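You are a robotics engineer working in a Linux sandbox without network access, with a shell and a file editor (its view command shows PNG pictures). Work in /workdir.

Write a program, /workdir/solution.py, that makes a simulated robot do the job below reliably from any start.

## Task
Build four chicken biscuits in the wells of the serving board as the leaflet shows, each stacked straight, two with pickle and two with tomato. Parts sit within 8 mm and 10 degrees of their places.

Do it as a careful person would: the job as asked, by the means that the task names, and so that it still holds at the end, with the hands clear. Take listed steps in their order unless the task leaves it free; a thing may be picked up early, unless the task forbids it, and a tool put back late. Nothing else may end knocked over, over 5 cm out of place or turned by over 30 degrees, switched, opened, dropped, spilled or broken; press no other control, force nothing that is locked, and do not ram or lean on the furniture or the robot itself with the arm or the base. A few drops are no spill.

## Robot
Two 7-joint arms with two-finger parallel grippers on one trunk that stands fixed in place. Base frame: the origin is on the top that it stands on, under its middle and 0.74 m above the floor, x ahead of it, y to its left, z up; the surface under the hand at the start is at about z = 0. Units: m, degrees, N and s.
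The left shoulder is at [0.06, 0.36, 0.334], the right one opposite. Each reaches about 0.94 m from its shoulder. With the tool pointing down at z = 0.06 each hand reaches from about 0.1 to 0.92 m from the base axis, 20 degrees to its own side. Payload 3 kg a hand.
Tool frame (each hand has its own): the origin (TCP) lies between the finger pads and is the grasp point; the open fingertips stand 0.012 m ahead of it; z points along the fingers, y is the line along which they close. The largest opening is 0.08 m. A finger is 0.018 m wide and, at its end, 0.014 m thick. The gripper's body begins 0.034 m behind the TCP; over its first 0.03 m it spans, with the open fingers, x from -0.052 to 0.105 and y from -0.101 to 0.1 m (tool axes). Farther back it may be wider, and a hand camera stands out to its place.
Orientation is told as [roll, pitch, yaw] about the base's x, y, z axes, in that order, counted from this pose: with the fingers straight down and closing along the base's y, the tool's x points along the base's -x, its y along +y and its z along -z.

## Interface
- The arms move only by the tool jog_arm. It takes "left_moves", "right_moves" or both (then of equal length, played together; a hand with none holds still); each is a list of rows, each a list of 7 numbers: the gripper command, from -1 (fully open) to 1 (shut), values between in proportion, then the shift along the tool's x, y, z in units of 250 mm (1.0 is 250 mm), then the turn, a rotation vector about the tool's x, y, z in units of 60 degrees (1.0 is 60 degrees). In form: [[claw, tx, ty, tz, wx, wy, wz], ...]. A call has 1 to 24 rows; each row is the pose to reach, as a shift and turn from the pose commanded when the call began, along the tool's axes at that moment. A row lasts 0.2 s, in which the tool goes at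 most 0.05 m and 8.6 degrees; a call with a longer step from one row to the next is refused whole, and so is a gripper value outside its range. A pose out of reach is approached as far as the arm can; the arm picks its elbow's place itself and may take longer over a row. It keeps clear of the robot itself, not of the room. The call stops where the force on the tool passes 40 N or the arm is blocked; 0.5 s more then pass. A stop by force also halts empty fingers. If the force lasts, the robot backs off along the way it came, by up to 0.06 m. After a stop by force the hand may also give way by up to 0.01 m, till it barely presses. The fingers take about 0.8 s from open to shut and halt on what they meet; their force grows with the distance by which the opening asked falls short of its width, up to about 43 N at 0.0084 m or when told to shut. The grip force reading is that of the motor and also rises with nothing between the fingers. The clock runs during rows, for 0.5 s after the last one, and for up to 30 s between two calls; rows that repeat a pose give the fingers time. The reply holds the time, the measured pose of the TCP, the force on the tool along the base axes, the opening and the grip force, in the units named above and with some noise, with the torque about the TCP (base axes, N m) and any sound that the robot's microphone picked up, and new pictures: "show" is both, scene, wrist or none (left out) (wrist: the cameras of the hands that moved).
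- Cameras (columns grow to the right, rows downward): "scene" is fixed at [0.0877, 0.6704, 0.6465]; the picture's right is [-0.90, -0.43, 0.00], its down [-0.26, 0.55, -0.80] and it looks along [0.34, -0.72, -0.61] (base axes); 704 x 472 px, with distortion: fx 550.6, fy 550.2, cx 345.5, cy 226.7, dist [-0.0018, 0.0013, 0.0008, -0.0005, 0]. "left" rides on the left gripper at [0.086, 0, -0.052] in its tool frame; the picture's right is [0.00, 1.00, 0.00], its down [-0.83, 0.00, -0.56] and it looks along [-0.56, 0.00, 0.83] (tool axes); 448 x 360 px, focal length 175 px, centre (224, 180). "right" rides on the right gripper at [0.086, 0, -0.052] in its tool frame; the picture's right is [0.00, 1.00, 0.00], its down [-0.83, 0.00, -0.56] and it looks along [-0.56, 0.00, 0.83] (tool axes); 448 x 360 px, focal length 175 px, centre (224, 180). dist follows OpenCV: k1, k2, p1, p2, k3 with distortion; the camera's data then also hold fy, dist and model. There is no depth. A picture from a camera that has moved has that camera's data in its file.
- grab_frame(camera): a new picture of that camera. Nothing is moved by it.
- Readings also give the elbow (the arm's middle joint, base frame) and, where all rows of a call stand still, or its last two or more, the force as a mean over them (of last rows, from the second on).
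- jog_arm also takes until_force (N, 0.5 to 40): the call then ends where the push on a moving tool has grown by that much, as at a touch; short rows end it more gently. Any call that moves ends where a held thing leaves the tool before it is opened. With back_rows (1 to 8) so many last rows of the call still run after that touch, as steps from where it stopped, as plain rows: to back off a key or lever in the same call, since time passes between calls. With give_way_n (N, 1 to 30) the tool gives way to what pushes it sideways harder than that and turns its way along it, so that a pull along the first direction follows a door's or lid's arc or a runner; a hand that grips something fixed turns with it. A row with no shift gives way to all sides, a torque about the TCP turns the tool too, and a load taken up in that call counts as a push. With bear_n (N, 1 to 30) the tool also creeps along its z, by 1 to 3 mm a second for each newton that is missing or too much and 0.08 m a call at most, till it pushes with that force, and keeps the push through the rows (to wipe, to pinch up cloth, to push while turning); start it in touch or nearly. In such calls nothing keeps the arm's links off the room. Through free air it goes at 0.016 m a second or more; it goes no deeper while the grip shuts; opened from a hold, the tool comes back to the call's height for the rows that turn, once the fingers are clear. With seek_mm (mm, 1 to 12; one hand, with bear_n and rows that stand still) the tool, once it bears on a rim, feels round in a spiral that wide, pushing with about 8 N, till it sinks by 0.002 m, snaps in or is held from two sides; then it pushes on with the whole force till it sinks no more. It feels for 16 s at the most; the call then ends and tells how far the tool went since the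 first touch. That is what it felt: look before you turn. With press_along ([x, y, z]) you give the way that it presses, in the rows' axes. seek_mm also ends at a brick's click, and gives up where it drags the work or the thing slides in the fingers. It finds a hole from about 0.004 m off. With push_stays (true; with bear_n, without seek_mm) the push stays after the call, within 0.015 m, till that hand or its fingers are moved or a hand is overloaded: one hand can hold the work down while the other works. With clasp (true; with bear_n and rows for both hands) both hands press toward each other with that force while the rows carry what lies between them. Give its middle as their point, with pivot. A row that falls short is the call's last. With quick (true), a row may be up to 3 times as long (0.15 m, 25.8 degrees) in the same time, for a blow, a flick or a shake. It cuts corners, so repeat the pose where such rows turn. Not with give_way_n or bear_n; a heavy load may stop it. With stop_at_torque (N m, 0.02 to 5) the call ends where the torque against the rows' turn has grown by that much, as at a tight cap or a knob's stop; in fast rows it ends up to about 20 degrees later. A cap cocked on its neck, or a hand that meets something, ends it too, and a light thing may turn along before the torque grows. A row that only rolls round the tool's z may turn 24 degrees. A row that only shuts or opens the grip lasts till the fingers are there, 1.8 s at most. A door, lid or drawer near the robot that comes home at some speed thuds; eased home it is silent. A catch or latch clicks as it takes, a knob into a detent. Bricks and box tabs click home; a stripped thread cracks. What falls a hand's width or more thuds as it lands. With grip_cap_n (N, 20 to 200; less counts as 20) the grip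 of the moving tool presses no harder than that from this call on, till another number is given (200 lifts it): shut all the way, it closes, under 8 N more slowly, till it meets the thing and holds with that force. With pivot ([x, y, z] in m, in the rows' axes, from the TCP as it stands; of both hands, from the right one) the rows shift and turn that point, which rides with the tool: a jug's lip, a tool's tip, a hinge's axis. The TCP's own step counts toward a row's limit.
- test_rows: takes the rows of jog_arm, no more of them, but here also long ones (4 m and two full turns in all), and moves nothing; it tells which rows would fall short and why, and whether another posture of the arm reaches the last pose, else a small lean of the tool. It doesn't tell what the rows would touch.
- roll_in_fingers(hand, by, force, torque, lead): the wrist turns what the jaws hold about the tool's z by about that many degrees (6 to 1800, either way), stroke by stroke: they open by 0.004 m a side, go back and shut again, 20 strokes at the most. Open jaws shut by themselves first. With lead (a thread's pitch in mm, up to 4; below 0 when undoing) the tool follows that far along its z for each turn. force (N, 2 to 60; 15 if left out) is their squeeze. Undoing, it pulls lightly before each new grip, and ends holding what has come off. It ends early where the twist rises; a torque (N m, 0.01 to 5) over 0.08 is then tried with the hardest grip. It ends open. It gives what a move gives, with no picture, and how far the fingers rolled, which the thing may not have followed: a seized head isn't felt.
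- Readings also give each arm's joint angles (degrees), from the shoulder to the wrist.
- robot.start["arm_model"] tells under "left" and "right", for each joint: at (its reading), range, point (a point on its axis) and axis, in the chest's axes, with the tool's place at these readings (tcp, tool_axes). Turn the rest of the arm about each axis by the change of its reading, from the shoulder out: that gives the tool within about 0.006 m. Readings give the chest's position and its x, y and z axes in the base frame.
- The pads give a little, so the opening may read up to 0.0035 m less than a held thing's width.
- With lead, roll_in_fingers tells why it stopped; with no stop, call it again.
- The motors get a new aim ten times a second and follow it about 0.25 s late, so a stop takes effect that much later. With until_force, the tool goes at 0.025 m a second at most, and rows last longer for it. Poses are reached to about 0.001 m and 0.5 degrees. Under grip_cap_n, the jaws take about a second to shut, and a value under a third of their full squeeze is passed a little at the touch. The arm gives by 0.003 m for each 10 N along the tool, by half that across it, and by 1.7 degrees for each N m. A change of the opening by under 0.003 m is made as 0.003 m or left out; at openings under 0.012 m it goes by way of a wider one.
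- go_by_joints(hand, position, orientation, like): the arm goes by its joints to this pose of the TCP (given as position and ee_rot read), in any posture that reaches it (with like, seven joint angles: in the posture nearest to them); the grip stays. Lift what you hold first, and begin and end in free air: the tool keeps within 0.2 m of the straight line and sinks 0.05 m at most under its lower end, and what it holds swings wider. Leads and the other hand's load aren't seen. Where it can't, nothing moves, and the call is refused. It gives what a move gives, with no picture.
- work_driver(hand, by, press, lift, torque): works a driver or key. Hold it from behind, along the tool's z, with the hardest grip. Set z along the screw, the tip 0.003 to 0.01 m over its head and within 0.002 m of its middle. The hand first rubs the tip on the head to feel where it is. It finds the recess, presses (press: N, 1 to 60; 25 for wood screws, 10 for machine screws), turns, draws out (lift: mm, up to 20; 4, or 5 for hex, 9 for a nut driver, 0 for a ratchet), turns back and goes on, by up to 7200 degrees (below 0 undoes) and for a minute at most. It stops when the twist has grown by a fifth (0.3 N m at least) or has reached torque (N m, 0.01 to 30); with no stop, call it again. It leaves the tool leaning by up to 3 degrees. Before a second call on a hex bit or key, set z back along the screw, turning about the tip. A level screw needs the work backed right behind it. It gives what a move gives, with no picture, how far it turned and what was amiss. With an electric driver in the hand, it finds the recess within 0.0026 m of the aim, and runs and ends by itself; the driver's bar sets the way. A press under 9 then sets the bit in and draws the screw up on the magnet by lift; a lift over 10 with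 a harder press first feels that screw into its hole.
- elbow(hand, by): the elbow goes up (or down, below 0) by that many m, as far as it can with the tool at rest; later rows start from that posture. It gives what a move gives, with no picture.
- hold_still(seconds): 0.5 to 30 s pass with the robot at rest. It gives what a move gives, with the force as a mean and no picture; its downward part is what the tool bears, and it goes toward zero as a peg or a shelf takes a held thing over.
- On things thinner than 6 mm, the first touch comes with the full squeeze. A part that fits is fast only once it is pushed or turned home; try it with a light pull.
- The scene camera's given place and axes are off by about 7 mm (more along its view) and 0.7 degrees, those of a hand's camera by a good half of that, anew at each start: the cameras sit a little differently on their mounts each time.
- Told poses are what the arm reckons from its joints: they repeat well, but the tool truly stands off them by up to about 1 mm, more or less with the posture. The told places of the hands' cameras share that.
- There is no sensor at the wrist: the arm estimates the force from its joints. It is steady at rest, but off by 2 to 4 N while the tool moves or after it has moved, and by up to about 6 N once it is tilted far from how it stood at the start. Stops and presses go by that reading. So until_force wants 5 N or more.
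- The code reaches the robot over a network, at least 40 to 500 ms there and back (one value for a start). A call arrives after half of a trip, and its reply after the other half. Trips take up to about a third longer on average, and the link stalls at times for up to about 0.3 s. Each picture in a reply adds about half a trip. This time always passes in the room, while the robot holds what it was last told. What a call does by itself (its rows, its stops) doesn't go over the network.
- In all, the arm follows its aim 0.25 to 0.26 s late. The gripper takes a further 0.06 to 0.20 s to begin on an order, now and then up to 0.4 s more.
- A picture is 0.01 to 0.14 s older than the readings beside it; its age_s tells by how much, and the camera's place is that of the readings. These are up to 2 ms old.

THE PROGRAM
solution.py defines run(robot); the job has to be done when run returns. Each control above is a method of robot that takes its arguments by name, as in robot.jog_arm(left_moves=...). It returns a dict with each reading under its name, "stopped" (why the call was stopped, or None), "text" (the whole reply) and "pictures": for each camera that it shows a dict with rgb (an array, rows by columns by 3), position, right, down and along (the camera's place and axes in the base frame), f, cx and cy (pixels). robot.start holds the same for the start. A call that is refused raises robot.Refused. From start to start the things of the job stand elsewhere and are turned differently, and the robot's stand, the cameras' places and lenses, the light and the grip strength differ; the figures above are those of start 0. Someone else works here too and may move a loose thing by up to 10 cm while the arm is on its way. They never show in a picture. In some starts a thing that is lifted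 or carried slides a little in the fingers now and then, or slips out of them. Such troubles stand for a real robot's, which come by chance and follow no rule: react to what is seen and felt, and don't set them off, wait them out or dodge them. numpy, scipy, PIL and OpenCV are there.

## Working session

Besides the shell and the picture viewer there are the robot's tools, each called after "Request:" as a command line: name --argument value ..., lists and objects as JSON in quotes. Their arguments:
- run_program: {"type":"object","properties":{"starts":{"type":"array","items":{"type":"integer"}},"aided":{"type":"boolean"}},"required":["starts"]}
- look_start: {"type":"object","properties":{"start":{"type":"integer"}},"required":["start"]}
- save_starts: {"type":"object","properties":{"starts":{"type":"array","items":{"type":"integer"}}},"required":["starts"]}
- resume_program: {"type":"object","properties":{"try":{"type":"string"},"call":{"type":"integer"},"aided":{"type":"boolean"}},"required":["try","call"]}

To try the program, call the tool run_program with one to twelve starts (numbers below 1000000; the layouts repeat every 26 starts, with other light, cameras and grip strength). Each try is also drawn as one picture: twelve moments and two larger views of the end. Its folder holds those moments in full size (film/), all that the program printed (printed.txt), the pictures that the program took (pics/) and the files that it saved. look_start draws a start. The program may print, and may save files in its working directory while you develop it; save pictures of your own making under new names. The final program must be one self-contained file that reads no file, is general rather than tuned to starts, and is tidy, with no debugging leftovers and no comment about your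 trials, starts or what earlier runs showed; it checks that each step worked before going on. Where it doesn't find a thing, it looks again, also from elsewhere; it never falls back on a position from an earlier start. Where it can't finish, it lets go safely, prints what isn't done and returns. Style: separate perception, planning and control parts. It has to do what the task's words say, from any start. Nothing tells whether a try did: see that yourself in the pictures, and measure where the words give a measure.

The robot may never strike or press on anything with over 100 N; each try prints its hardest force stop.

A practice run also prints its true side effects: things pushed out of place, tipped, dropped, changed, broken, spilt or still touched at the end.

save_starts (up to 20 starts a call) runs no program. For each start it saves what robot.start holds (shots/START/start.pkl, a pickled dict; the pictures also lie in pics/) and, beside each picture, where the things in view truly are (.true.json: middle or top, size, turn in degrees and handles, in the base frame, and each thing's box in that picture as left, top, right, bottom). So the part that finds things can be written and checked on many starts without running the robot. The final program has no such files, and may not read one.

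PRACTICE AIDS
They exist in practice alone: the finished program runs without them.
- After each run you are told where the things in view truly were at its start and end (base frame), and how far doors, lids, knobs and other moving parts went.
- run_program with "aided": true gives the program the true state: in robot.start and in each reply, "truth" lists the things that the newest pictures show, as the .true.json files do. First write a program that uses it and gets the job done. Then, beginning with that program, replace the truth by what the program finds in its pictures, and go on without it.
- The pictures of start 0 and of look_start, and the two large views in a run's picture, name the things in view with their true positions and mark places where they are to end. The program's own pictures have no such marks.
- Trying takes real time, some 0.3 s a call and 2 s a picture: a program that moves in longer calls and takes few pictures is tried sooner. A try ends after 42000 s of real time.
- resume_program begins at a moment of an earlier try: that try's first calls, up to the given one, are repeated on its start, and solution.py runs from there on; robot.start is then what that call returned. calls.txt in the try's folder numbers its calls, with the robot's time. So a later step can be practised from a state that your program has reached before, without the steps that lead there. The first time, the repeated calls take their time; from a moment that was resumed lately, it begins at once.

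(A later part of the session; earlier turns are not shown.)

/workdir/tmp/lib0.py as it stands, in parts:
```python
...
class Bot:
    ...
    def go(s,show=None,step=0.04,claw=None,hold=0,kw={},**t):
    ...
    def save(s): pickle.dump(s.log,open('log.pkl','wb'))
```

View /workdir/tmp/a.png

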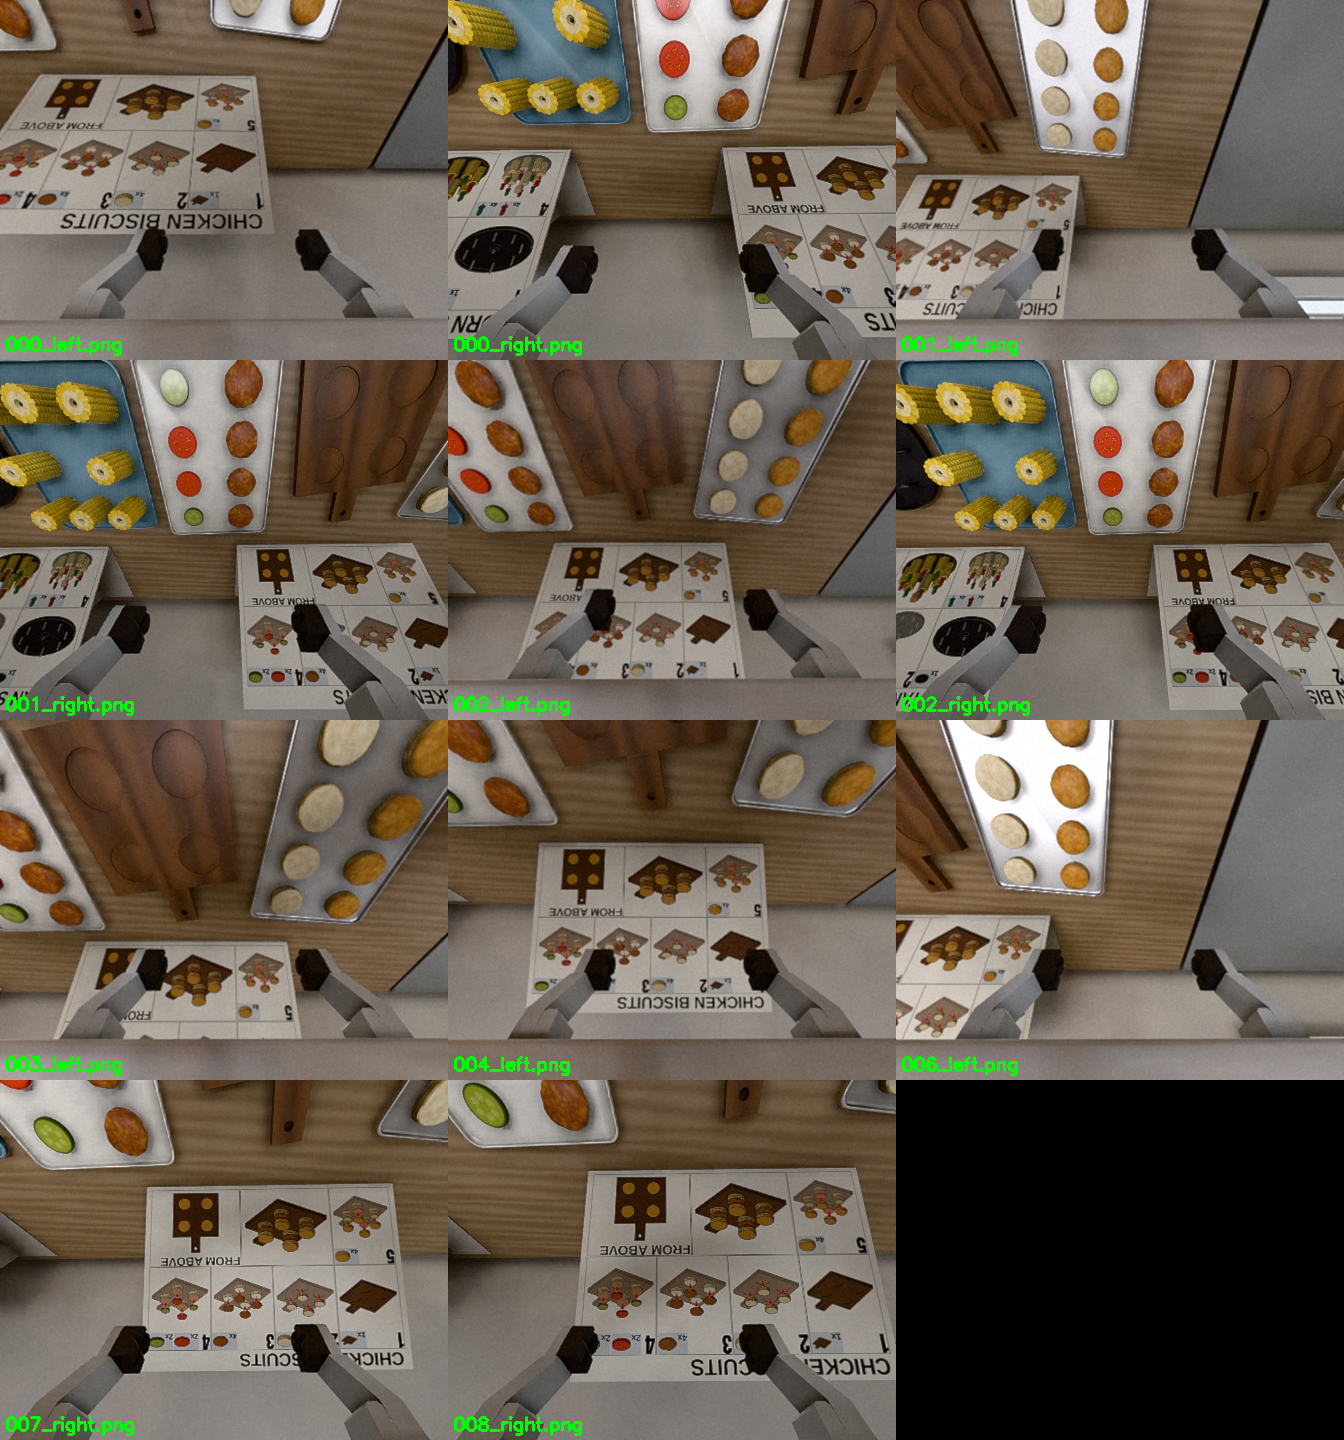

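```bash
cd /workdir && python -c "
import cv2,glob,numpy as np
im=cv2.imread('runs/004_start0/pics/008_right.png')[80:310,125:448][::-1,::-1]
a=cv2.resize(im,None,fx=4.5,fy=4.5,interpolation=cv2.INTER_CUBIC)
cv2.imwrite('tmp/a.png',a)
"
```

```text
(no output)
```

View /workdir/tmp/a.png

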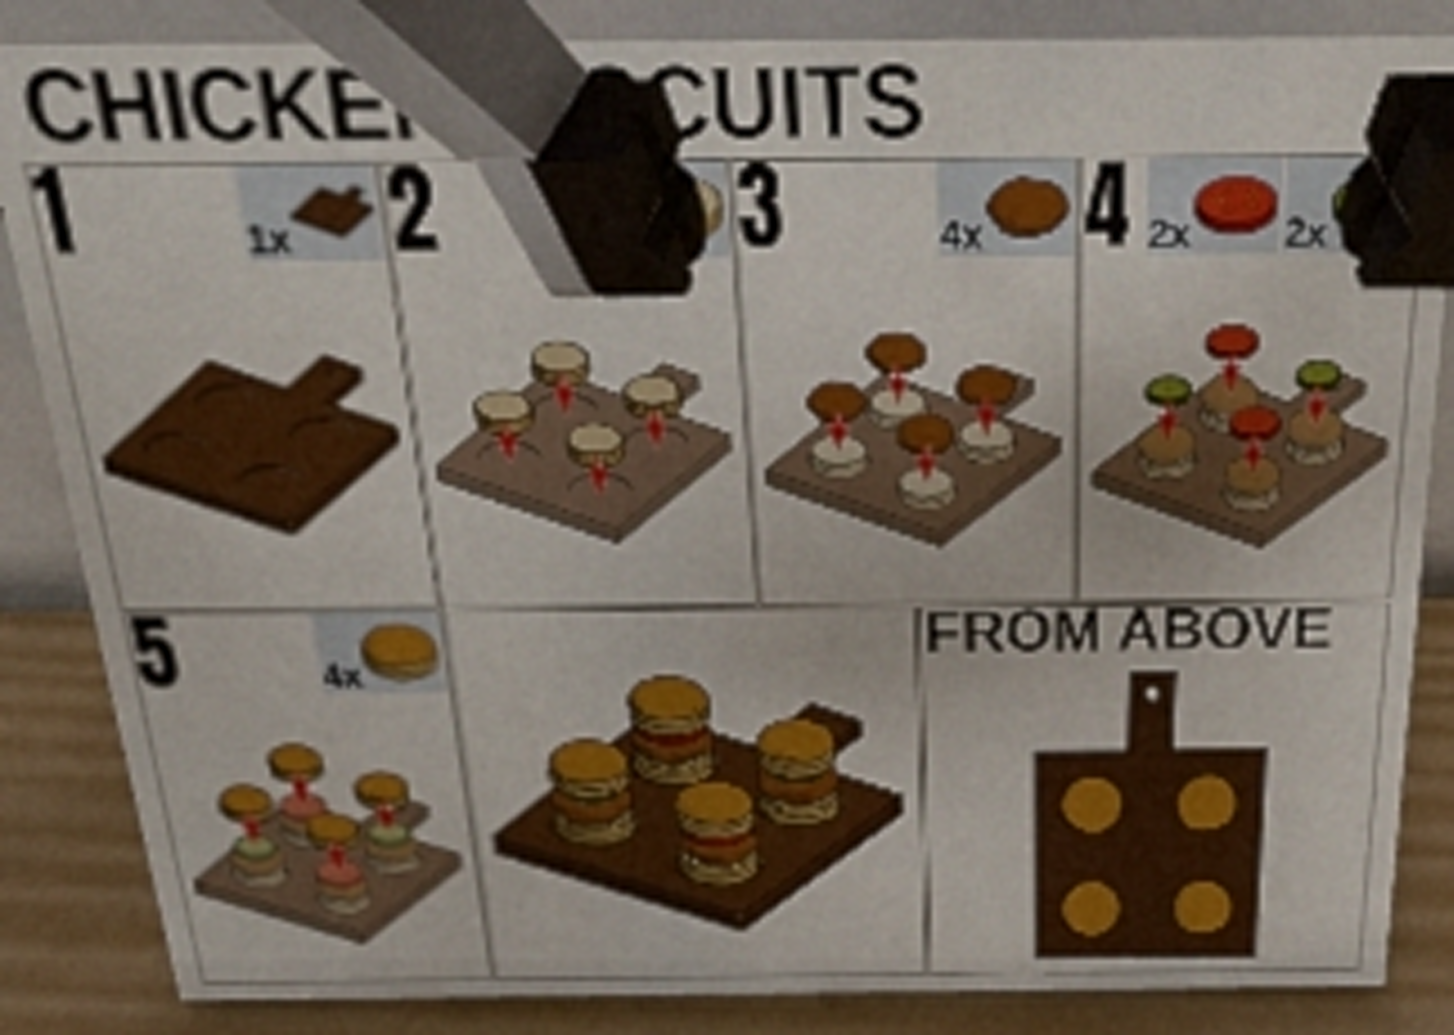

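```bash
cd /workdir && cat tmp/lib0.py > solution.py && cat >> solution.py <<'EOF'
def claw(w): return 1-2*w/0.08
def grip(b,h,w,n=4,show=None):
    b.claw[h]=claw(w)
    kw={'show':show} if show else {}
    b.last=b.r.jog_arm(**{h+'_moves':[[claw(w),0,0,0,0,0,0]]*n},**kw)
    L=b.last; b.log.append(L)
    print('  ask %.4f'%w,'w',L[h+'_grip_width'],'F',L[h+'_gripper_force'],L[h+'_contact_force'],L['time_s'],L['stopped'], L.get('sound'))
def run(robot):
    b=Bot(robot)
    b.go(left=([0.36,0.28,0.25],[0,0,0]),right=([0.36,-0.28,0.25],[0,0,0]))
    for h,name,xy,D,z,ks in [('left','base',(0.341,0.148),0.054,0.021,[-3,-2,-1,0,1,2,3]),
                             ('left','crown',(0.35,0.248),0.054,0.022,[-3,-2,-1,0,1,2,3,4,5,6]),
                             ('right','chicken',(0.372,-0.246),0.055,0.020,[-2,-1,0,1,2,3,4,5,6]),
                             ('right','tomato',(0.374,-0.346),0.048,0.0175,[-2,-1,0,1,2,3,4]),
                             ('right','pickle',(0.444,-0.345),0.042,0.0175,[-2,-1,0,1,2,3,4])]:
        print(name)
        b.go(**{h:([*xy,0.10],[0,0,0])},claw=claw(D+0.012),show='wrist')
        b.go(**{h:([*xy,z],[0,0,0])},step=0.02,hold=1,show='wrist')
        for k in ks:
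            grip(b,h,D-k/1000)
            if k!=ks[-1]: grip(b,h,D+0.006,n=2)
        b.go(**{h:([*xy,z+0.05],[0,0,0])},step=0.02,hold=1,show='wrist')
        print([t for t in b.last['truth'] if name in t['name']] if isinstance(b.last['truth'],list) else b.last['truth'])
        b.go(**{h:([*xy,z+0.0005],[0,0,0])},step=0.02,hold=1)
        grip(b,h,D+0.012)
        b.go(**{h:([*xy,0.10],[0,0,0])},show='wrist')
    b.save()
EOF
```

```text
(no output)
```

Request:
run_program --starts '[0]' --aided true

```text
start 0: the program ran to its end; ended at 172 s after 106 calls; force stops 1, the hardest at 72 N; side effects: slider tomato2 broken; picture: runs/005_start0/film.png
truly, at the start (base frame, m): serving board middle [0.322, -0.05, 0.009], turned -82.0 degrees; biscuit base middle [0.202, 0.161, 0.012], turned -95.0 degrees; fried chicken round middle [0.232, -0.25, 0.013], turned -58.0 degrees; pickle slice middle [0.234, -0.35, 0.008], turned -27.0 degrees; biscuit crown middle [0.211, 0.261, 0.015], turned -2.0 degrees; biscuit base middle [0.272, 0.155, 0.012], turned -28.0 degrees; fried chicken round middle [0.302, -0.248, 0.013], turned 9.0 degrees; tomato slice middle [0.304, -0.348, 0.008], turned 40.0 degrees; biscuit crown middle [0.281, 0.254, 0.015], turned 65.0 degrees; biscuit base middle [0.341, 0.148, 0.012], turned 39.0 degrees; fried chicken round middle [0.372, -0.246, 0.013], turned 76.0 degrees; tomato slice middle [0.374, -0.346, 0.008], turned 107.0 degrees; biscuit crown middle [0.35, 0.248, 0.015], turned 132.0 degrees; biscuit base middle [0.411, 0.142, 0.012], turned 106.0 degrees; fried chicken round middle [0.442, -0.245, 0.013], turned 143.0 degrees; pickle slice middle [0.444, -0.345, 0.008], turned 174.0 degrees
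truly, at the end (base frame, m): serving board middle [0.322, -0.05, 0.009], turned -82.0 degrees; biscuit base middle [0.202, 0.161, 0.012], turned -95.0 degrees; fried chicken round middle [0.232, -0.25, 0.013], turned -58.0 degrees; pickle slice middle [0.234, -0.35, 0.008], turned -27.0 degrees; biscuit crown middle [0.211, 0.261, 0.015], turned -2.0 degrees; biscuit base middle [0.272, 0.155, 0.012], turned -28.0 degrees; fried chicken round middle [0.302, -0.248, 0.013], turned 9.0 degrees; tomato slice middle [0.304, -0.348, 0.008], turned 40.0 degrees; biscuit crown middle [0.281, 0.254, 0.015], turned 65.0 degrees; biscuit base middle [0.341, 0.147, 0.012], turned 38.0 degrees; fried chicken round middle [0.371, -0.247, 0.013], turned 77.0 degrees; tomato slice middle [0.374, -0.347, 0.008], turned 100.0 degrees; biscuit crown middle [0.351, 0.248, 0.015], turned 132.0 degrees; biscuit base middle [0.411, 0.142, 0.012], turned 106.0 degrees; fried chicken round middle [0.442, -0.245, 0.013], turned 143.0 degrees; pickle slice middle [0.443, -0.346, 0.008], turned 171.0 degrees
{'name': 'tomato slice', 'centre': [0.374, -0.347, 0.008], 'size': [0.048, 0.048, 0.008], 'yaw': 100.0, 'tilt': 0, 'foot_top_z': [0.004, 0.012]}]
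right [ 0.374 -0.346  0.018] [0, 0, 0] -> [0.3736, -0.3464, 0.0179] [0.0, 0.1, -0.1] F [0.3, 0.4, 1.9] w 0.044 0.0 t 137.8 None
  ask 0.0600 w 0.0598 F 0.1 [0.4, 0.5, 2.0] 139.8 None None
right [ 0.374 -0.346  0.1  ] [0, 0, 0] -> [0.374, -0.347, 0.0994] [0.1, 0.1, 0.0] F [1.0, 1.4, -0.6] w 0.0598 0.0 t 141.1 None
pickle
right [ 0.444 -0.345  0.1  ] [0, 0, 0] -> [0.4441, -0.3461, 0.0993] [0.0, 0.3, -0.1] F [-2.1, 0.9, -0.2] w 0.0539 0.1 t 142.4 None
right [ 0.444  -0.345   0.0175] [0, 0, 0] -> [0.443, -0.3461, 0.0168] [0.1, 0.1, -0.1] F [0.9, 1.7, 3.0] w 0.0539 0.0 t 144.5 None
  ask 0.0440 w 0.044 F 0.0 [0.9, 1.6, 2.9] 146.3 None None
  ask 0.0480 w 0.048 F 0.3 [0.8, 1.7, 3.0] 147.7 None None
  ask 0.0430 w 0.0428 F 0.1 [0.7, 1.7, 3.2] 149.4 None None
  ask 0.0480 w 0.048 F 0.2 [0.7, 1.8, 2.9] 150.8 None None
  ask 0.0420 w 0.0418 F 0.1 [0.9, 1.8, 2.9] 152.5 None None
  ask 0.0480 w 0.048 F 0.1 [0.1, 1.4, 1.1] 153.8 None None
  ask 0.0410 w 0.0409 F 0.2 [0.1, 1.3, 1.2] 155.6 None None
  ask 0.0480 w 0.048 F 0.0 [0.2, 1.5, 1.1] 156.9 None None
  ask 0.0400 w 0.04 F 0.5 [0.1, 1.4, 0.9] 158.7 None None
  ask 0.0480 w 0.048 F 0.0 [0.5, 2.5, 0.7] 160.0 None None
  ask 0.0390 w 0.0394 F 0.6 [0.5, 2.4, 0.8] 161.8 None None
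  ask 0.0480 w 0.0484 F 0.0 [0.4, 2.5, 0.7] 163.1 None None
  ask 0.0380 w 0.0353 F 3.3 [0.5, 2.8, 1.3] 164.5 stopped in row 4 (right hand): the held thing left the tool; the commanded pose is now the measured one None
right [ 0.444  -0.345   0.0675] [0, 0, 0] -> [0.4429, -0.346, 0.0665] [0.1, 0.0, -0.1] F [0.7, 0.1, -0.3] w 0.0384 0.0 t 166.6 None
[{'name': 'pickle slice', 'centre': [0.234, -0.35, 0.008], 'size': [0.042, 0.042, 0.008], 'yaw': -27.0, 'tilt': 0, 'foot_top_z': [0.004, 0.012]}, {'name': 'pickle slice', 'centre': [0.443, -0.346, 0.008], 'size': [0.042, 0.042, 0.008], 'yaw': 171.0, 'tilt': 0, 'foot_top_z': [0.004, 0.012]}]
right [ 0.444 -0.345  0.018] [0, 0, 0] -> [0.444, -0.3455, 0.0236] [0.1, 0.1, -0.1] F [0.2, -0.1, 1.9] w 0.0384 0.1 t 168.2 stopped in row 4 (right hand): the force on the tool passed its limit at 72 N (the readings are from after the stop); the commanded pose is now the measured one
  ask 0.0540 w 0.0542 F 0.1 [0.1, -0.2, 1.7] 170.0 None None
right [ 0.444 -0.345  0.1  ] [0, 0, 0] -> [0.4431, -0.3447, 0.0998] [0.1, 0.1, -0.1] F [0.6, 0.3, 0.0] w 0.0542 0.0 t 171.4 None
```

```bash
cd /workdir && grep -v "^\[{" runs/005_start0/printed.txt | cut -c1-220; cat > tmp/mont.py <<'EOF'
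import cv2,glob,numpy as np,sys
def mont(fs,out='tmp/a.png',cols=3,scale=1):
    ims=[]
    for f in fs:
        im=cv2.imread(f); im=cv2.resize(im,None,fx=scale,fy=scale,interpolation=cv2.INTER_CUBIC); cv2.putText(im,f.split('/')[-1],(5,im.shape[0]-8),0,0.6,(0,255,0),2); ims.append(im)
    while len(ims)%cols: ims.append(ims[0]*0)
    cv2.imwrite(out,np.vstack([np.hstack(ims[i:i+cols]) for i in range(0,len(ims),cols)]))
if __name__=='__main__':
    mont(sys.argv[3:],cols=int(sys.argv[1]),scale=float(sys.argv[2]))
EOF
python tmp/mont.py 4 1 $(ls runs/005_start0/pics/*t.png | tail -n +3 | head -16)
```

```text
left [0.36 0.28 0.25] [0, 0, 0] -> [0.3603, 0.2797, 0.2496] [0.0, 0.0, 0.0] F [-0.9, -0.1, 0.0] w 0.08 0.0 t 3.0 None
right [ 0.36 -0.28  0.25] [0, 0, 0] -> [0.36, -0.2808, 0.2494] [-0.1, 0.2, -0.1] F [1.3, -0.8, 1.4] w 0.08 0.1 t 3.0 None
base
left [0.341 0.148 0.1  ] [0, 0, 0] -> [0.3411, 0.148, 0.1] [0.0, 0.0, 0.1] F [-1.1, 0.3, 1.1] w 0.066 0.0 t 5.7 None
left [0.341 0.148 0.021] [0, 0, 0] -> [0.3409, 0.1473, 0.0211] [0.0, 0.0, 0.1] F [-1.1, 0.5, 0.3] w 0.066 0.1 t 8.4 None
  ask 0.0570 w 0.057 F 0.1 [-1.2, 0.5, 0.4] 10.2 None None
  ask 0.0600 w 0.0601 F 0.1 [-1.1, 0.5, 0.3] 11.4 None None
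  ask 0.0560 w 0.0561 F 0.1 [-1.2, 0.5, 0.4] 12.9 None None
  ask 0.0600 w 0.0601 F 0.0 [-1.1, 0.5, 0.4] 14.3 None None
  ask 0.0550 w 0.0549 F 0.1 [-1.1, 0.5, 0.4] 16.0 None None
  ask 0.0600 w 0.0601 F 0.1 [-1.1, 0.5, 0.3] 17.3 None None
  ask 0.0540 w 0.0539 F 0.2 [-1.1, 0.5, 0.4] 19.1 None None
  ask 0.0600 w 0.0601 F 0.1 [-1.1, 0.6, 0.4] 20.4 None None
  ask 0.0530 w 0.0533 F 1.4 [-1.0, 0.5, 0.4] 22.2 None None
  ask 0.0600 w 0.0601 F 0.1 [-1.2, 0.5, 0.3] 23.5 None None
  ask 0.0520 w 0.053 F 3.6 [-1.2, 0.6, 0.4] 25.3 None None
  ask 0.0600 w 0.0601 F 0.0 [-1.2, 0.6, 0.4] 26.6 None None
  ask 0.0510 w 0.0527 F 8.2 [-1.1, 0.6, 0.4] 28.4 None None
left [0.341 0.148 0.071] [0, 0, 0] -> [0.3406, 0.1475, 0.0705] [0.0, 0.0, 0.1] F [-1.1, -1.0, -1.5] w 0.0527 7.5 t 29.9 None
left [0.341  0.148  0.0215] [0, 0, 0] -> [0.341, 0.1471, 0.0215] [0.0, 0.0, 0.0] F [-1.8, 0.2, 1.1] w 0.0527 7.7 t 31.6 None
  ask 0.0660 w 0.0657 F 0.1 [-1.7, 0.2, 1.3] 33.3 None None
left [0.341 0.148 0.1  ] [0, 0, 0] -> [0.3402, 0.1475, 0.1002] [-0.1, 0.0, 0.0] F [-1.8, -1.0, -1.2] w 0.0657 0.0 t 34.5 None
crown
left [0.35  0.248 0.1  ] [0, 0, 0] -> [0.3495, 0.2476, 0.0998] [-0.2, 0.0, 0.0] F [-1.4, 0.3, -0.1] w 0.0657 0.0 t 35.9 None
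left [0.35  0.248 0.022] [0, 0, 0] -> [0.3501, 0.248, 0.022] [0.0, 0.0, 0.0] F [-1.6, -0.6, 0.7] w 0.0657 0.0 t 37.8 None
  ask 0.0570 w 0.0567 F 0.0 [-1.6, -0.6, 0.7] 39.6 None None
  ask 0.0600 w 0.0598 F 0.1 [-1.6, -0.7, 0.7] 40.8 None None
  ask 0.0560 w 0.0558 F 0.1 [-1.6, -0.6, 0.7] 42.3 None None
  ask 0.0600 w 0.0598 F 0.0 [-1.6, -0.7, 0.7] 43.7 None None
  ask 0.0550 w 0.0546 F 0.1 [-1.6, -0.6, 0.7] 45.4 None None
  ask 0.0600 w 0.0598 F 0.1 [-1.6, -0.7, 0.7] 46.8 None None
  ask 0.0540 w 0.0536 F 0.1 [-1.6, -0.7, 0.7] 48.5 None None
  ask 0.0600 w 0.0598 F 0.1 [-1.6, -0.7, 0.7] 49.9 None None
  ask 0.0530 w 0.0533 F 2.3 [-1.6, -0.7, 0.7] 51.6 None None
  ask 0.0600 w 0.0605 F 0.1 [-1.6, -0.7, 0.7] 53.0 None None
  ask 0.0520 w 0.0533 F 3.4 [-1.5, -0.8, 0.8] 54.7 None None
  ask 0.0600 w 0.0601 F 0.1 [-1.6, -0.7, 0.7] 56.0 None None
  ask 0.0510 w 0.053 F 8.0 [-1.5, -0.7, 0.7] 57.8 None None
  ask 0.0600 w 0.0598 F 0.0 [-1.5, -0.7, 0.7] 59.1 None None
  ask 0.0500 w 0.0527 F 11.9 [-1.6, -0.7, 0.7] 60.9 None None
  ask 0.0600 w 0.0598 F 0.0 [-1.6, -0.7, 0.7] 62.2 None None
  ask 0.0490 w 0.0527 F 16.4 [-1.6, -0.8, 0.7] 64.4 None None
  ask 0.0600 w 0.0595 F 0.1 [-1.6, -0.7, 0.7] 65.9 None None
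  ask 0.0480 w 0.0524 F 20.8 [-1.7, -0.7, 0.8] 67.7 None None
left [0.35  0.248 0.072] [0, 0, 0] -> [0.3498, 0.2478, 0.0722] [0.0, 0.0, 0.1] F [-0.3, -0.5, 0.8] w 0.0524 21.2 t 69.3 None
left [0.35   0.248  0.0225] [0, 0, 0] -> [0.3503, 0.2476, 0.0224] [0.0, 0.0, 0.1] F [-0.9, -0.2, 1.2] w 0.0524 20.6 t 71.0 None
  ask 0.0660 w 0.0667 F 0.0 [-0.9, -0.2, 1.4] 72.8 None None
left [0.35  0.248 0.1  ] [0, 0, 0] -> [0.3501, 0.2476, 0.0998] [-0.1, -0.1, 0.1] F [-1.1, -0.6, -0.5] w 0.0667 0.1 t 73.9 None
chicken
right [ 0.372 -0.246  0.1  ] [0, 0, 0] -> [0.3726, -0.2459, 0.1006] [-0.1, 0.2, 0.0] F [-0.1, 0.0, 2.9] w 0.067 0.0 t 75.6 None
right [ 0.372 -0.246  0.02 ] [0, 0, 0] -> [0.372, -0.246, 0.0198] [0.0, 0.2, 0.0] F [0.1, 1.5, 1.4] w 0.067 0.1 t 77.5 None
  ask 0.0570 w 0.057 F 0.1 [0.2, 1.5, 1.2] 79.3 None None
  ask 0.0610 w 0.0611 F 0.0 [0.2, 1.1, 1.5] 80.5 None None
  ask 0.0560 w 0.0561 F 0.1 [0.2, 1.5, 1.1] 82.2 None None
  ask 0.0610 w 0.0611 F 0.0 [0.1, 1.3, 1.4] 83.5 None None
  ask 0.0550 w 0.0549 F 0.1 [0.4, 1.4, 1.5] 85.3 None None
  ask 0.0610 w 0.0611 F 0.1 [0.1, 1.4, 1.4] 86.7 None None
  ask 0.0540 w 0.0542 F 1.4 [0.0, 1.5, 1.3] 88.6 None None
  ask 0.0610 w 0.0614 F 0.0 [0.2, 1.3, 1.3] 89.9 None None
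  ask 0.0530 w 0.0521 F 6.3 [0.2, 1.0, 1.7] 91.9 None None
  ask 0.0610 w 0.0611 F 0.1 [0.2, 1.0, 1.5] 93.2 None None
  ask 0.0520 w 0.053 F 3.4 [0.1, 1.4, 1.3] 95.0 None None
  ask 0.0610 w 0.0611 F 0.1 [0.2, 1.3, 1.5] 96.3 None None
  ask 0.0510 w 0.0524 F 6.1 [0.2, 1.4, 1.4] 98.0 None None
  ask 0.0610 w 0.0614 F 0.1 [0.1, 1.5, 1.1] 99.4 None None
  ask 0.0500 w 0.0521 F 7.0 [0.3, 1.2, 1.3] 101.1 None None
  ask 0.0610 w 0.0611 F 0.1 [0.1, 1.3, 1.3] 102.5 None None
  ask 0.0490 w 0.0515 F 10.0 [0.3, 1.2, 1.4] 104.4 None None
right [ 0.372 -0.246  0.07 ] [0, 0, 0] -> [0.3716, -0.2464, 0.0698] [0.0, 0.1, -0.1] F [0.3, 0.6, -1.3] w 0.0515 10.6 t 106.0 None
right [ 0.372  -0.246   0.0205] [0, 0, 0] -> [0.3719, -0.2469, 0.0206] [0.0, 0.1, 0.0] F [1.1, 0.7, 2.1] w 0.0515 10.5 t 107.6 None
  ask 0.0670 w 0.0673 F 0.0 [1.3, 0.8, 2.3] 109.4 None None
right [ 0.372 -0.246  0.1  ] [0, 0, 0] -> [0.3718, -0.2468, 0.1001] [0.1, 0.1, -0.1] F [0.4, 0.4, -0.6] w 0.0673 0.1 t 110.5 None
tomato
right [ 0.374 -0.346  0.1  ] [0, 0, 0] -> [0.3735, -0.3464, 0.1] [0.2, 0.2, 0.0] F [1.9, 3.3, 0.1] w 0.0605 0.1 t 112.0 None
right [ 0.374  -0.346   0.0175] [0, 0, 0] -> [0.3736, -0.3467, 0.0171] [0.0, 0.1, -0.1] F [0.3, 1.1, 1.4] w 0.0605 0.0 t 114.0 None
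  ask 0.0500 w 0.0505 F 0.0 [0.3, 1.0, 1.3] 115.9 None None
  ask 0.0540 w 0.0542 F 0.1 [0.3, 1.0, 1.3] 117.0 None None
  ask 0.0490 w 0.0493 F 0.0 [0.2, 1.1, 1.4] 119.2 None None
  ask 0.0540 w 0.0542 F 0.0 [0.0, 1.0, 1.2] 120.5 None None
  ask 0.0480 w 0.0484 F 0.2 [0.4, 1.1, 1.3] 122.3 None None
  ask 0.0540 w 0.0542 F 0.2 [0.4, 1.2, 1.1] 123.6 None None
  ask 0.0470 w 0.048 F 0.1 [0.4, 1.0, 1.3] 126.1 None None
  ask 0.0540 w 0.0542 F 0.2 [0.1, 0.9, 1.4] 127.2 None None
  ask 0.0460 w 0.0391 F 10.4 [0.3, 0.8, 2.7] 128.6 stopped in row 4 (right hand): the held thing left the tool; the commanded pose is now the measured one None
  ask 0.0540 w 0.0539 F 0.1 [0.0, 1.3, 1.0] 129.8 None None
  ask 0.0450 w 0.045 F 0.1 [0.2, 1.1, 1.3] 131.5 None None
  ask 0.0540 w 0.0539 F 0.1 [0.2, 1.0, 1.4] 132.9 None None
  ask 0.0440 w 0.044 F 0.0 [0.3, 1.2, 1.3] 134.6 None None
right [ 0.374  -0.346   0.0675] [0, 0, 0] -> [0.3736, -0.3465, 0.0677] [0.1, 0.1, 0.0] F [-0.3, 1.1, 0.2] w 0.044 0.1 t 136.2 None
right [ 0.374 -0.346  0.018] [0, 0, 0] -> [0.3736, -0.3464, 0.0179] [0.0, 0.1, -0.1] F [0.3, 0.4, 1.9] w 0.044 0.0 t 137.8 None
  ask 0.0600 w 0.0598 F 0.1 [0.4, 0.5, 2.0] 139.8 None None
right [ 0.374 -0.346  0.1  ] [0, 0, 0] -> [0.374, -0.347, 0.0994] [0.1, 0.1, 0.0] F [1.0, 1.4, -0.6] w 0.0598 0.0 t 141.1 None
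pickle
right [ 0.444 -0.345  0.1  ] [0, 0, 0] -> [0.4441, -0.3461, 0.0993] [0.0, 0.3, -0.1] F [-2.1, 0.9, -0.2] w 0.0539 0.1 t 142.4 None
right [ 0.444  -0.345   0.0175] [0, 0, 0] -> [0.443, -0.3461, 0.0168] [0.1, 0.1, -0.1] F [0.9, 1.7, 3.0] w 0.0539 0.0 t 144.5 None
  ask 0.0440 w 0.044 F 0.0 [0.9, 1.6, 2.9] 146.3 None None
  ask 0.0480 w 0.048 F 0.3 [0.8, 1.7, 3.0] 147.7 None None
  ask 0.0430 w 0.0428 F 0.1 [0.7, 1.7, 3.2] 149.4 None None
  ask 0.0480 w 0.048 F 0.2 [0.7, 1.8, 2.9] 150.8 None None
  ask 0.0420 w 0.0418 F 0.1 [0.9, 1.8, 2.9] 152.5 None None
  ask 0.0480 w 0.048 F 0.1 [0.1, 1.4, 1.1] 153.8 None None
  ask 0.0410 w 0.0409 F 0.2 [0.1, 1.3, 1.2] 155.6 None None
  ask 0.0480 w 0.048 F 0.0 [0.2, 1.5, 1.1] 156.9 None None
  ask 0.0400 w 0.04 F 0.5 [0.1, 1.4, 0.9] 158.7 None None
  ask 0.0480 w 0.048 F 0.0 [0.5, 2.5, 0.7] 160.0 None None
  ask 0.0390 w 0.0394 F 0.6 [0.5, 2.4, 0.8] 161.8 None None
  ask 0.0480 w 0.0484 F 0.0 [0.4, 2.5, 0.7] 163.1 None None
  ask 0.0380 w 0.0353 F 3.3 [0.5, 2.8, 1.3] 164.5 stopped in row 4 (right hand): the held thing left the tool; the commanded pose is now the measured one None
right [ 0.444  -0.345   0.0675] [0, 0, 0] -> [0.4429, -0.346, 0.0665] [0.1, 0.0, -0.1] F [0.7, 0.1, -0.3] w 0.0384 0.0 t 166.6 None
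right [ 0.444 -0.345  0.018] [0, 0, 0] -> [0.444, -0.3455, 0.0236] [0.1, 0.1, -0.1] F [0.2, -0.1, 1.9] w 0.0384 0.1 t 168.2 stopped in row 4 (right hand): the force on the tool passed its limit at 72 N (the readings are 
  ask 0.0540 w 0.0542 F 0.1 [0.1, -0.2, 1.7] 170.0 None None
right [ 0.444 -0.345  0.1  ] [0, 0, 0] -> [0.4431, -0.3447, 0.0998] [0.1, 0.1, -0.1] F [0.6, 0.3, 0.0] w 0.0542 0.0 t 171.4 None
```

View /workdir/tmp/a.png

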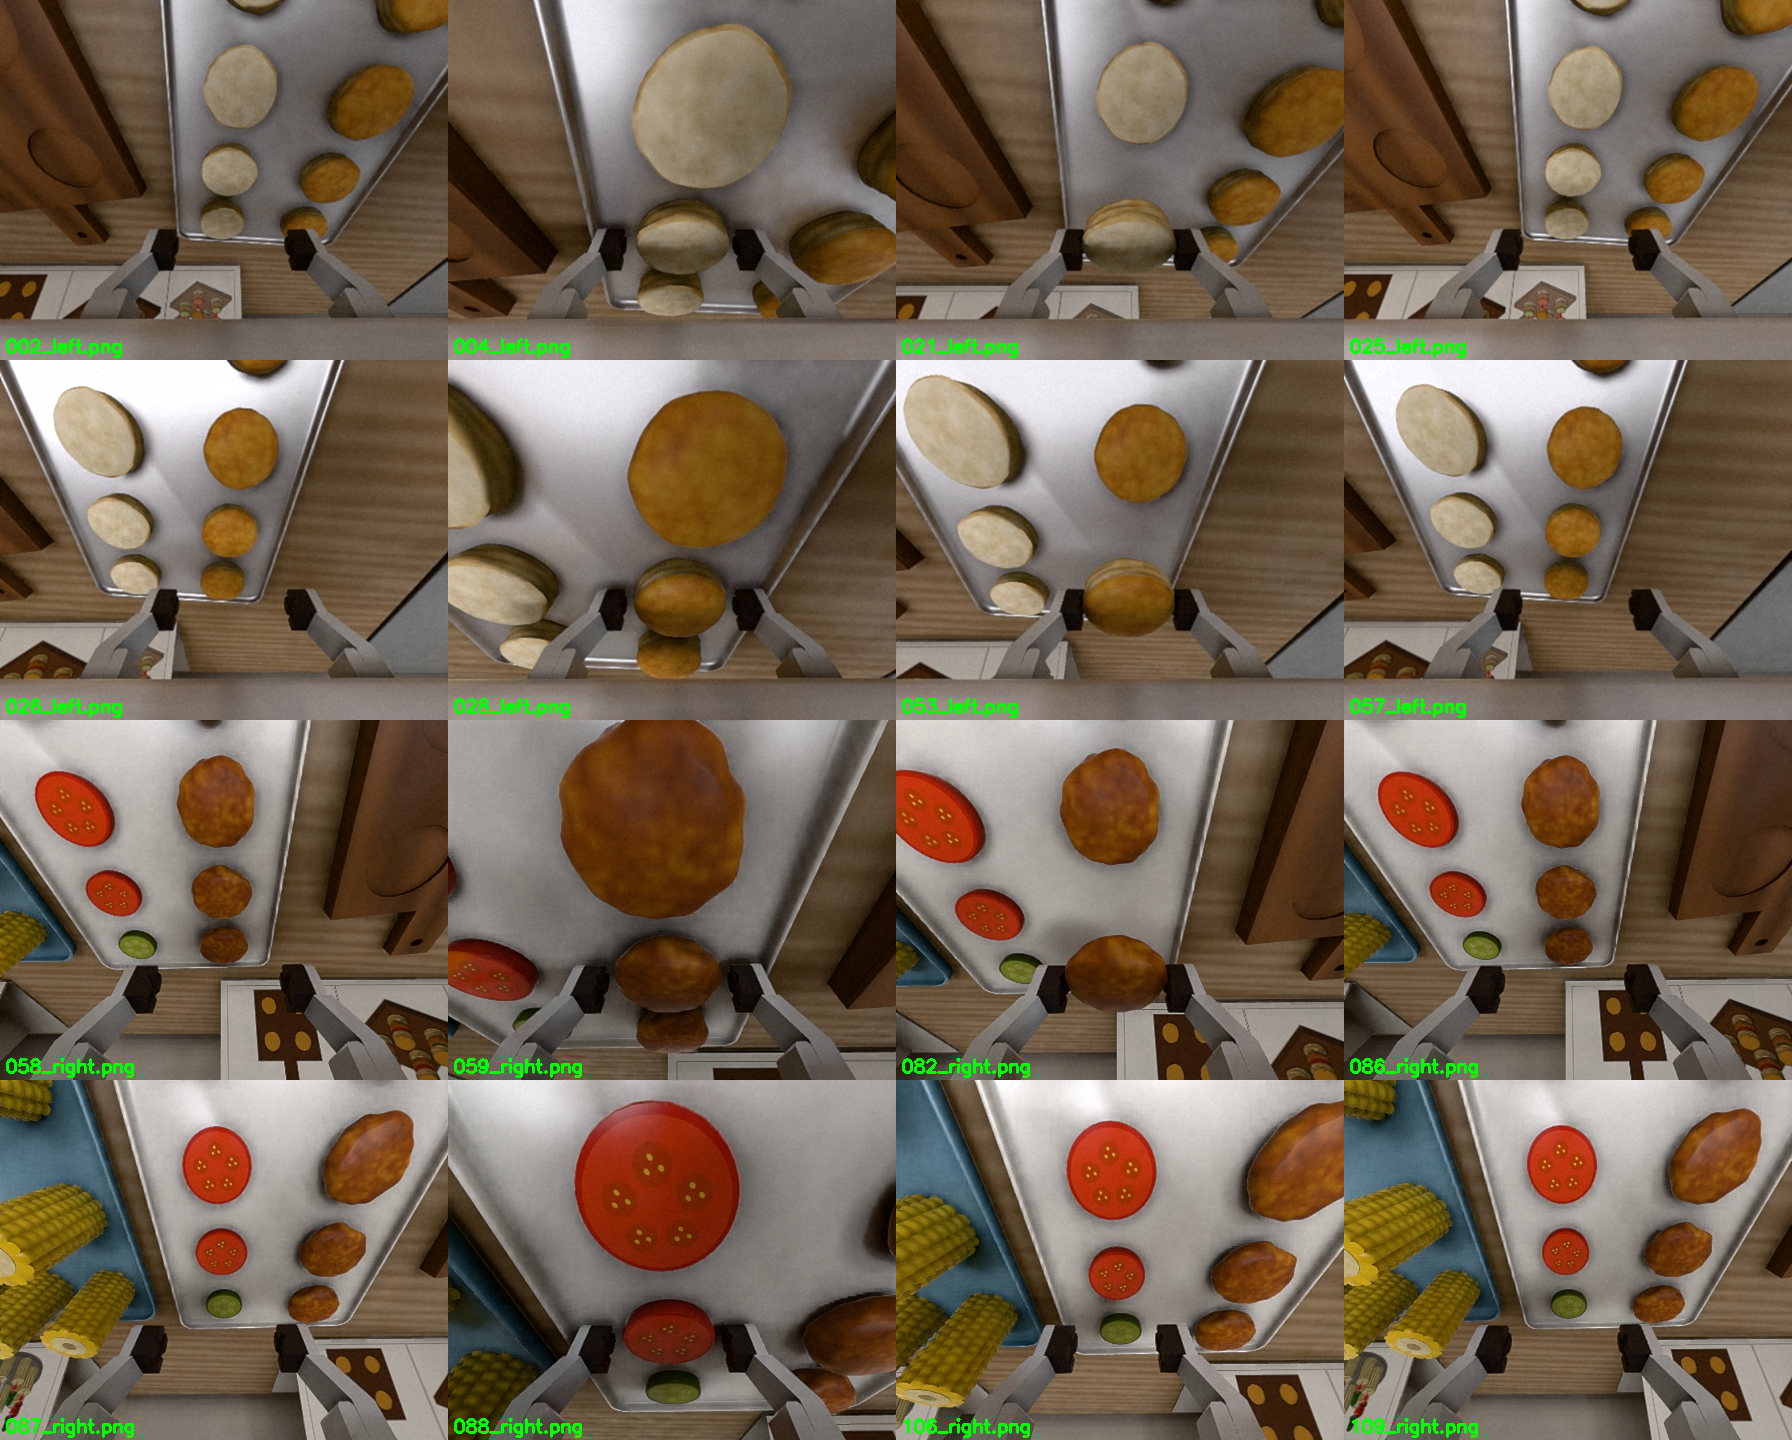

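```bash
cd /workdir && cat >> tmp/lib0.py <<'EOF'
def claw(w): return 1-2*w/0.08
def grip(b,h,w,n=4,show=None,**kw):
    b.claw[h]=claw(w)
    if show: kw['show']=show
    b.last=b.r.jog_arm(**{h+'_moves':[[claw(w),0,0,0,0,0,0]]*n},**kw)
    L=b.last; b.log.append(L)
    print('  ask %.4f'%w,'w',L[h+'_grip_width'],'F',L[h+'_gripper_force'],L[h+'_contact_force'],L[h+'_position'],L['time_s'],L['stopped'], L.get('sound'))
def near(b,xy):
    T=b.last['truth']
    t=min(T,key=lambda t:np.hypot(t['centre'][0]-xy[0],t['centre'][1]-xy[1]))
    print('   truth',t['name'],t['centre'],t['size'],t['tilt'],t['yaw'])
    return t
EOF
cat tmp/lib0.py > solution.py && cat >> solution.py <<'EOF'
def run(robot):
    b=Bot(robot)
    b.go(left=([0.36,0.28,0.25],[0,0,0]),right=([0.36,-0.28,0.25],[0,0,0]))
    h='right'
    for name,xy,D,z,ks in [('tomato',(0.374,-0.346),0.048,0.0165,[0.5,1,1.5]),
                           ('tomato',(0.304,-0.348),0.048,0.018,[0.5,1,1.5]),
                           ('pickle',(0.444,-0.345),0.042,0.0165,[1,2,3]),
                           ('pickle',(0.234,-0.35),0.042,0.018,[1,2,3])]:
        print(name)
        b.go(**{h:([*xy,0.10],[0,0,0])},claw=claw(D+0.012),show='wrist')
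        for k in ks:
            b.go(**{h:([*xy,z+0.01],[0,0,0])},step=0.02)
            b.go(**{h:([*xy,z],[0,0,0])},step=0.005,hold=1)
            grip(b,h,D-k/1000,n=1)
            grip(b,h,D-k/1000,n=2,show='wrist')
            near(b,xy)
            b.go(**{h:([*xy,z+0.03],[0,0,0])},step=0.01,hold=1,show='wrist')
            t=near(b,xy)
            if t['centre'][2]>0.02:
                b.go(**{h:([*xy,z+0.0005],[0,0,0])},step=0.01,hold=1)
            grip(b,h,D+0.012)
        b.go(**{h:([*xy,0.10],[0,0,0])})
    b.save()
EOF
```

```text
(no output)
```

Request:
run_program --starts '[0]' --aided true

```text
start 0: the program ran to its end; ended at 127 s after 84 calls; force stops 0; side effects: none; picture: runs/006_start0/film.png
truly, at the start (base frame, m): serving board middle [0.322, -0.05, 0.009], turned -82.0 degrees; biscuit base middle [0.202, 0.161, 0.012], turned -95.0 degrees; fried chicken round middle [0.232, -0.25, 0.013], turned -58.0 degrees; pickle slice middle [0.234, -0.35, 0.008], turned -27.0 degrees; biscuit crown middle [0.211, 0.261, 0.015], turned -2.0 degrees; biscuit base middle [0.272, 0.155, 0.012], turned -28.0 degrees; fried chicken round middle [0.302, -0.248, 0.013], turned 9.0 degrees; tomato slice middle [0.304, -0.348, 0.008], turned 40.0 degrees; biscuit crown middle [0.281, 0.254, 0.015], turned 65.0 degrees; biscuit base middle [0.341, 0.148, 0.012], turned 39.0 degrees; fried chicken round middle [0.372, -0.246, 0.013], turned 76.0 degrees; tomato slice middle [0.374, -0.346, 0.008], turned 107.0 degrees; biscuit crown middle [0.35, 0.248, 0.015], turned 132.0 degrees; biscuit base middle [0.411, 0.142, 0.012], turned 106.0 degrees; fried chicken round middle [0.442, -0.245, 0.013], turned 143.0 degrees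; pickle slice middle [0.444, -0.345, 0.008], turned 174.0 degrees
truly, at the end (base frame, m): serving board middle [0.322, -0.05, 0.009], turned -82.0 degrees; biscuit base middle [0.202, 0.161, 0.012], turned -95.0 degrees; fried chicken round middle [0.232, -0.25, 0.013], turned -58.0 degrees; pickle slice middle [0.234, -0.35, 0.008], turned -27.0 degrees; biscuit crown middle [0.211, 0.261, 0.015], turned -2.0 degrees; biscuit base middle [0.272, 0.155, 0.012], turned -28.0 degrees; fried chicken round middle [0.302, -0.248, 0.013], turned 9.0 degrees; tomato slice middle [0.305, -0.349, 0.008], turned 40.0 degrees; biscuit crown middle [0.281, 0.254, 0.015], turned 65.0 degrees; biscuit base middle [0.341, 0.148, 0.012], turned 39.0 degrees; fried chicken round middle [0.372, -0.246, 0.013], turned 76.0 degrees; tomato slice middle [0.374, -0.347, 0.008], turned 107.0 degrees; biscuit crown middle [0.35, 0.248, 0.015], turned 132.0 degrees; biscuit base middle [0.411, 0.142, 0.012], turned 106.0 degrees; fried chicken round middle [0.442, -0.245, 0.013], turned 143.0 degrees; pickle slice middle [0.444, -0.346, 0.008], turned 174.0 degrees
 0.028] [0, 0, 0] -> [0.3179, -0.349, 0.0276] [0.1, 0.1, -0.1] F [0.1, 0.4, 2.0] w 0.0542 0.2 t 101.0 None
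right [ 0.234 -0.35   0.018] [0, 0, 0] -> [0.3174, -0.3488, 0.0175] [0.1, 0.1, -0.1] F [-0.5, 0.6, 2.7] w 0.0542 0.1 t 102.4 None
  ask 0.0410 w 0.0425 F 5.2 [-0.4, 0.3, 2.6] [0.3174, -0.3489, 0.0175] 103.7 None None
  ask 0.0410 w 0.0425 F 5.5 [-0.5, 0.5, 3.0] [0.3174, -0.3489, 0.0175] 104.9 None None
   truth pickle slice [0.234, -0.35, 0.008] [0.042, 0.042, 0.008] 0 -27.0
right [ 0.234 -0.35   0.048] [0, 0, 0] -> [0.3175, -0.3489, 0.048] [0.1, 0.1, -0.1] F [-0.7, 0.4, -1.8] w 0.0425 5.2 t 106.5 None
   truth pickle slice [0.234, -0.35, 0.008] [0.042, 0.042, 0.008] 0 -27.0
  ask 0.0540 w 0.0536 F 0.0 [-0.6, 0.3, -1.6] [0.3175, -0.3489, 0.048] 108.4 None None
right [ 0.234 -0.35   0.028] [0, 0, 0] -> [0.3177, -0.349, 0.0275] [0.1, 0.1, -0.1] F [1.0, 1.1, 3.0] w 0.0536 0.0 t 109.7 None
right [ 0.234 -0.35   0.018] [0, 0, 0] -> [0.3172, -0.349, 0.018] [0.1, 0.1, -0.1] F [-0.4, 0.2, 1.6] w 0.0536 0.1 t 111.1 None
  ask 0.0400 w 0.0415 F 8.7 [-0.4, 0.3, 2.3] [0.3172, -0.349, 0.018] 112.4 None None
  ask 0.0400 w 0.0415 F 7.8 [-0.5, 0.2, 1.8] [0.3172, -0.349, 0.018] 113.6 None None
   truth pickle slice [0.234, -0.35, 0.008] [0.042, 0.042, 0.008] 0 -27.0
right [ 0.234 -0.35   0.048] [0, 0, 0] -> [0.3179, -0.3488, 0.0475] [0.1, 0.1, -0.1] F [-0.5, 1.2, -1.5] w 0.0415 7.7 t 115.2 None
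   truth pickle slice [0.234, -0.35, 0.008] [0.042, 0.042, 0.008] 0 -27.0
  ask 0.0540 w 0.0542 F 0.1 [-0.4, 1.0, -1.5] [0.3179, -0.3488, 0.0475] 117.1 None None
right [ 0.234 -0.35   0.028] [0, 0, 0] -> [0.3171, -0.3493, 0.0279] [0.0, 0.1, -0.1] F [0.8, 0.7, 2.2] w 0.0542 0.1 t 118.2 None
right [ 0.234 -0.35   0.018] [0, 0, 0] -> [0.3176, -0.3494, 0.0179] [0.0, 0.1, -0.1] F [-0.8, -0.1, 2.1] w 0.0542 0.1 t 119.6 None
  ask 0.0390 w 0.0412 F 8.4 [-0.6, 0.3, 2.3] [0.3175, -0.3493, 0.0179] 120.9 None None
  ask 0.0390 w 0.0412 F 8.3 [-0.6, 0.4, 2.5] [0.3175, -0.3493, 0.0179] 122.1 None None
   truth pickle slice [0.234, -0.35, 0.008] [0.042, 0.042, 0.008] 0 -27.0
right [ 0.234 -0.35   0.048] [0, 0, 0] -> [0.3174, -0.3487, 0.0479] [0.0, 0.1, -0.1] F [-0.3, 0.7, -1.4] w 0.0412 8.3 t 123.7 None
   truth pickle slice [0.234, -0.35, 0.008] [0.042, 0.042, 0.008] 0 -27.0
  ask 0.0540 w 0.0542 F 0.1 [-0.4, 0.7, -1.3] [0.3173, -0.3487, 0.0478] 125.6 None None
right [ 0.234 -0.35   0.1  ] [0, 0, 0] -> [0.3177, -0.3493, 0.1002] [0.0, 0.1, -0.1] F [0.0, 0.0, -0.7] w 0.0542 0.0 t 126.8 None
```

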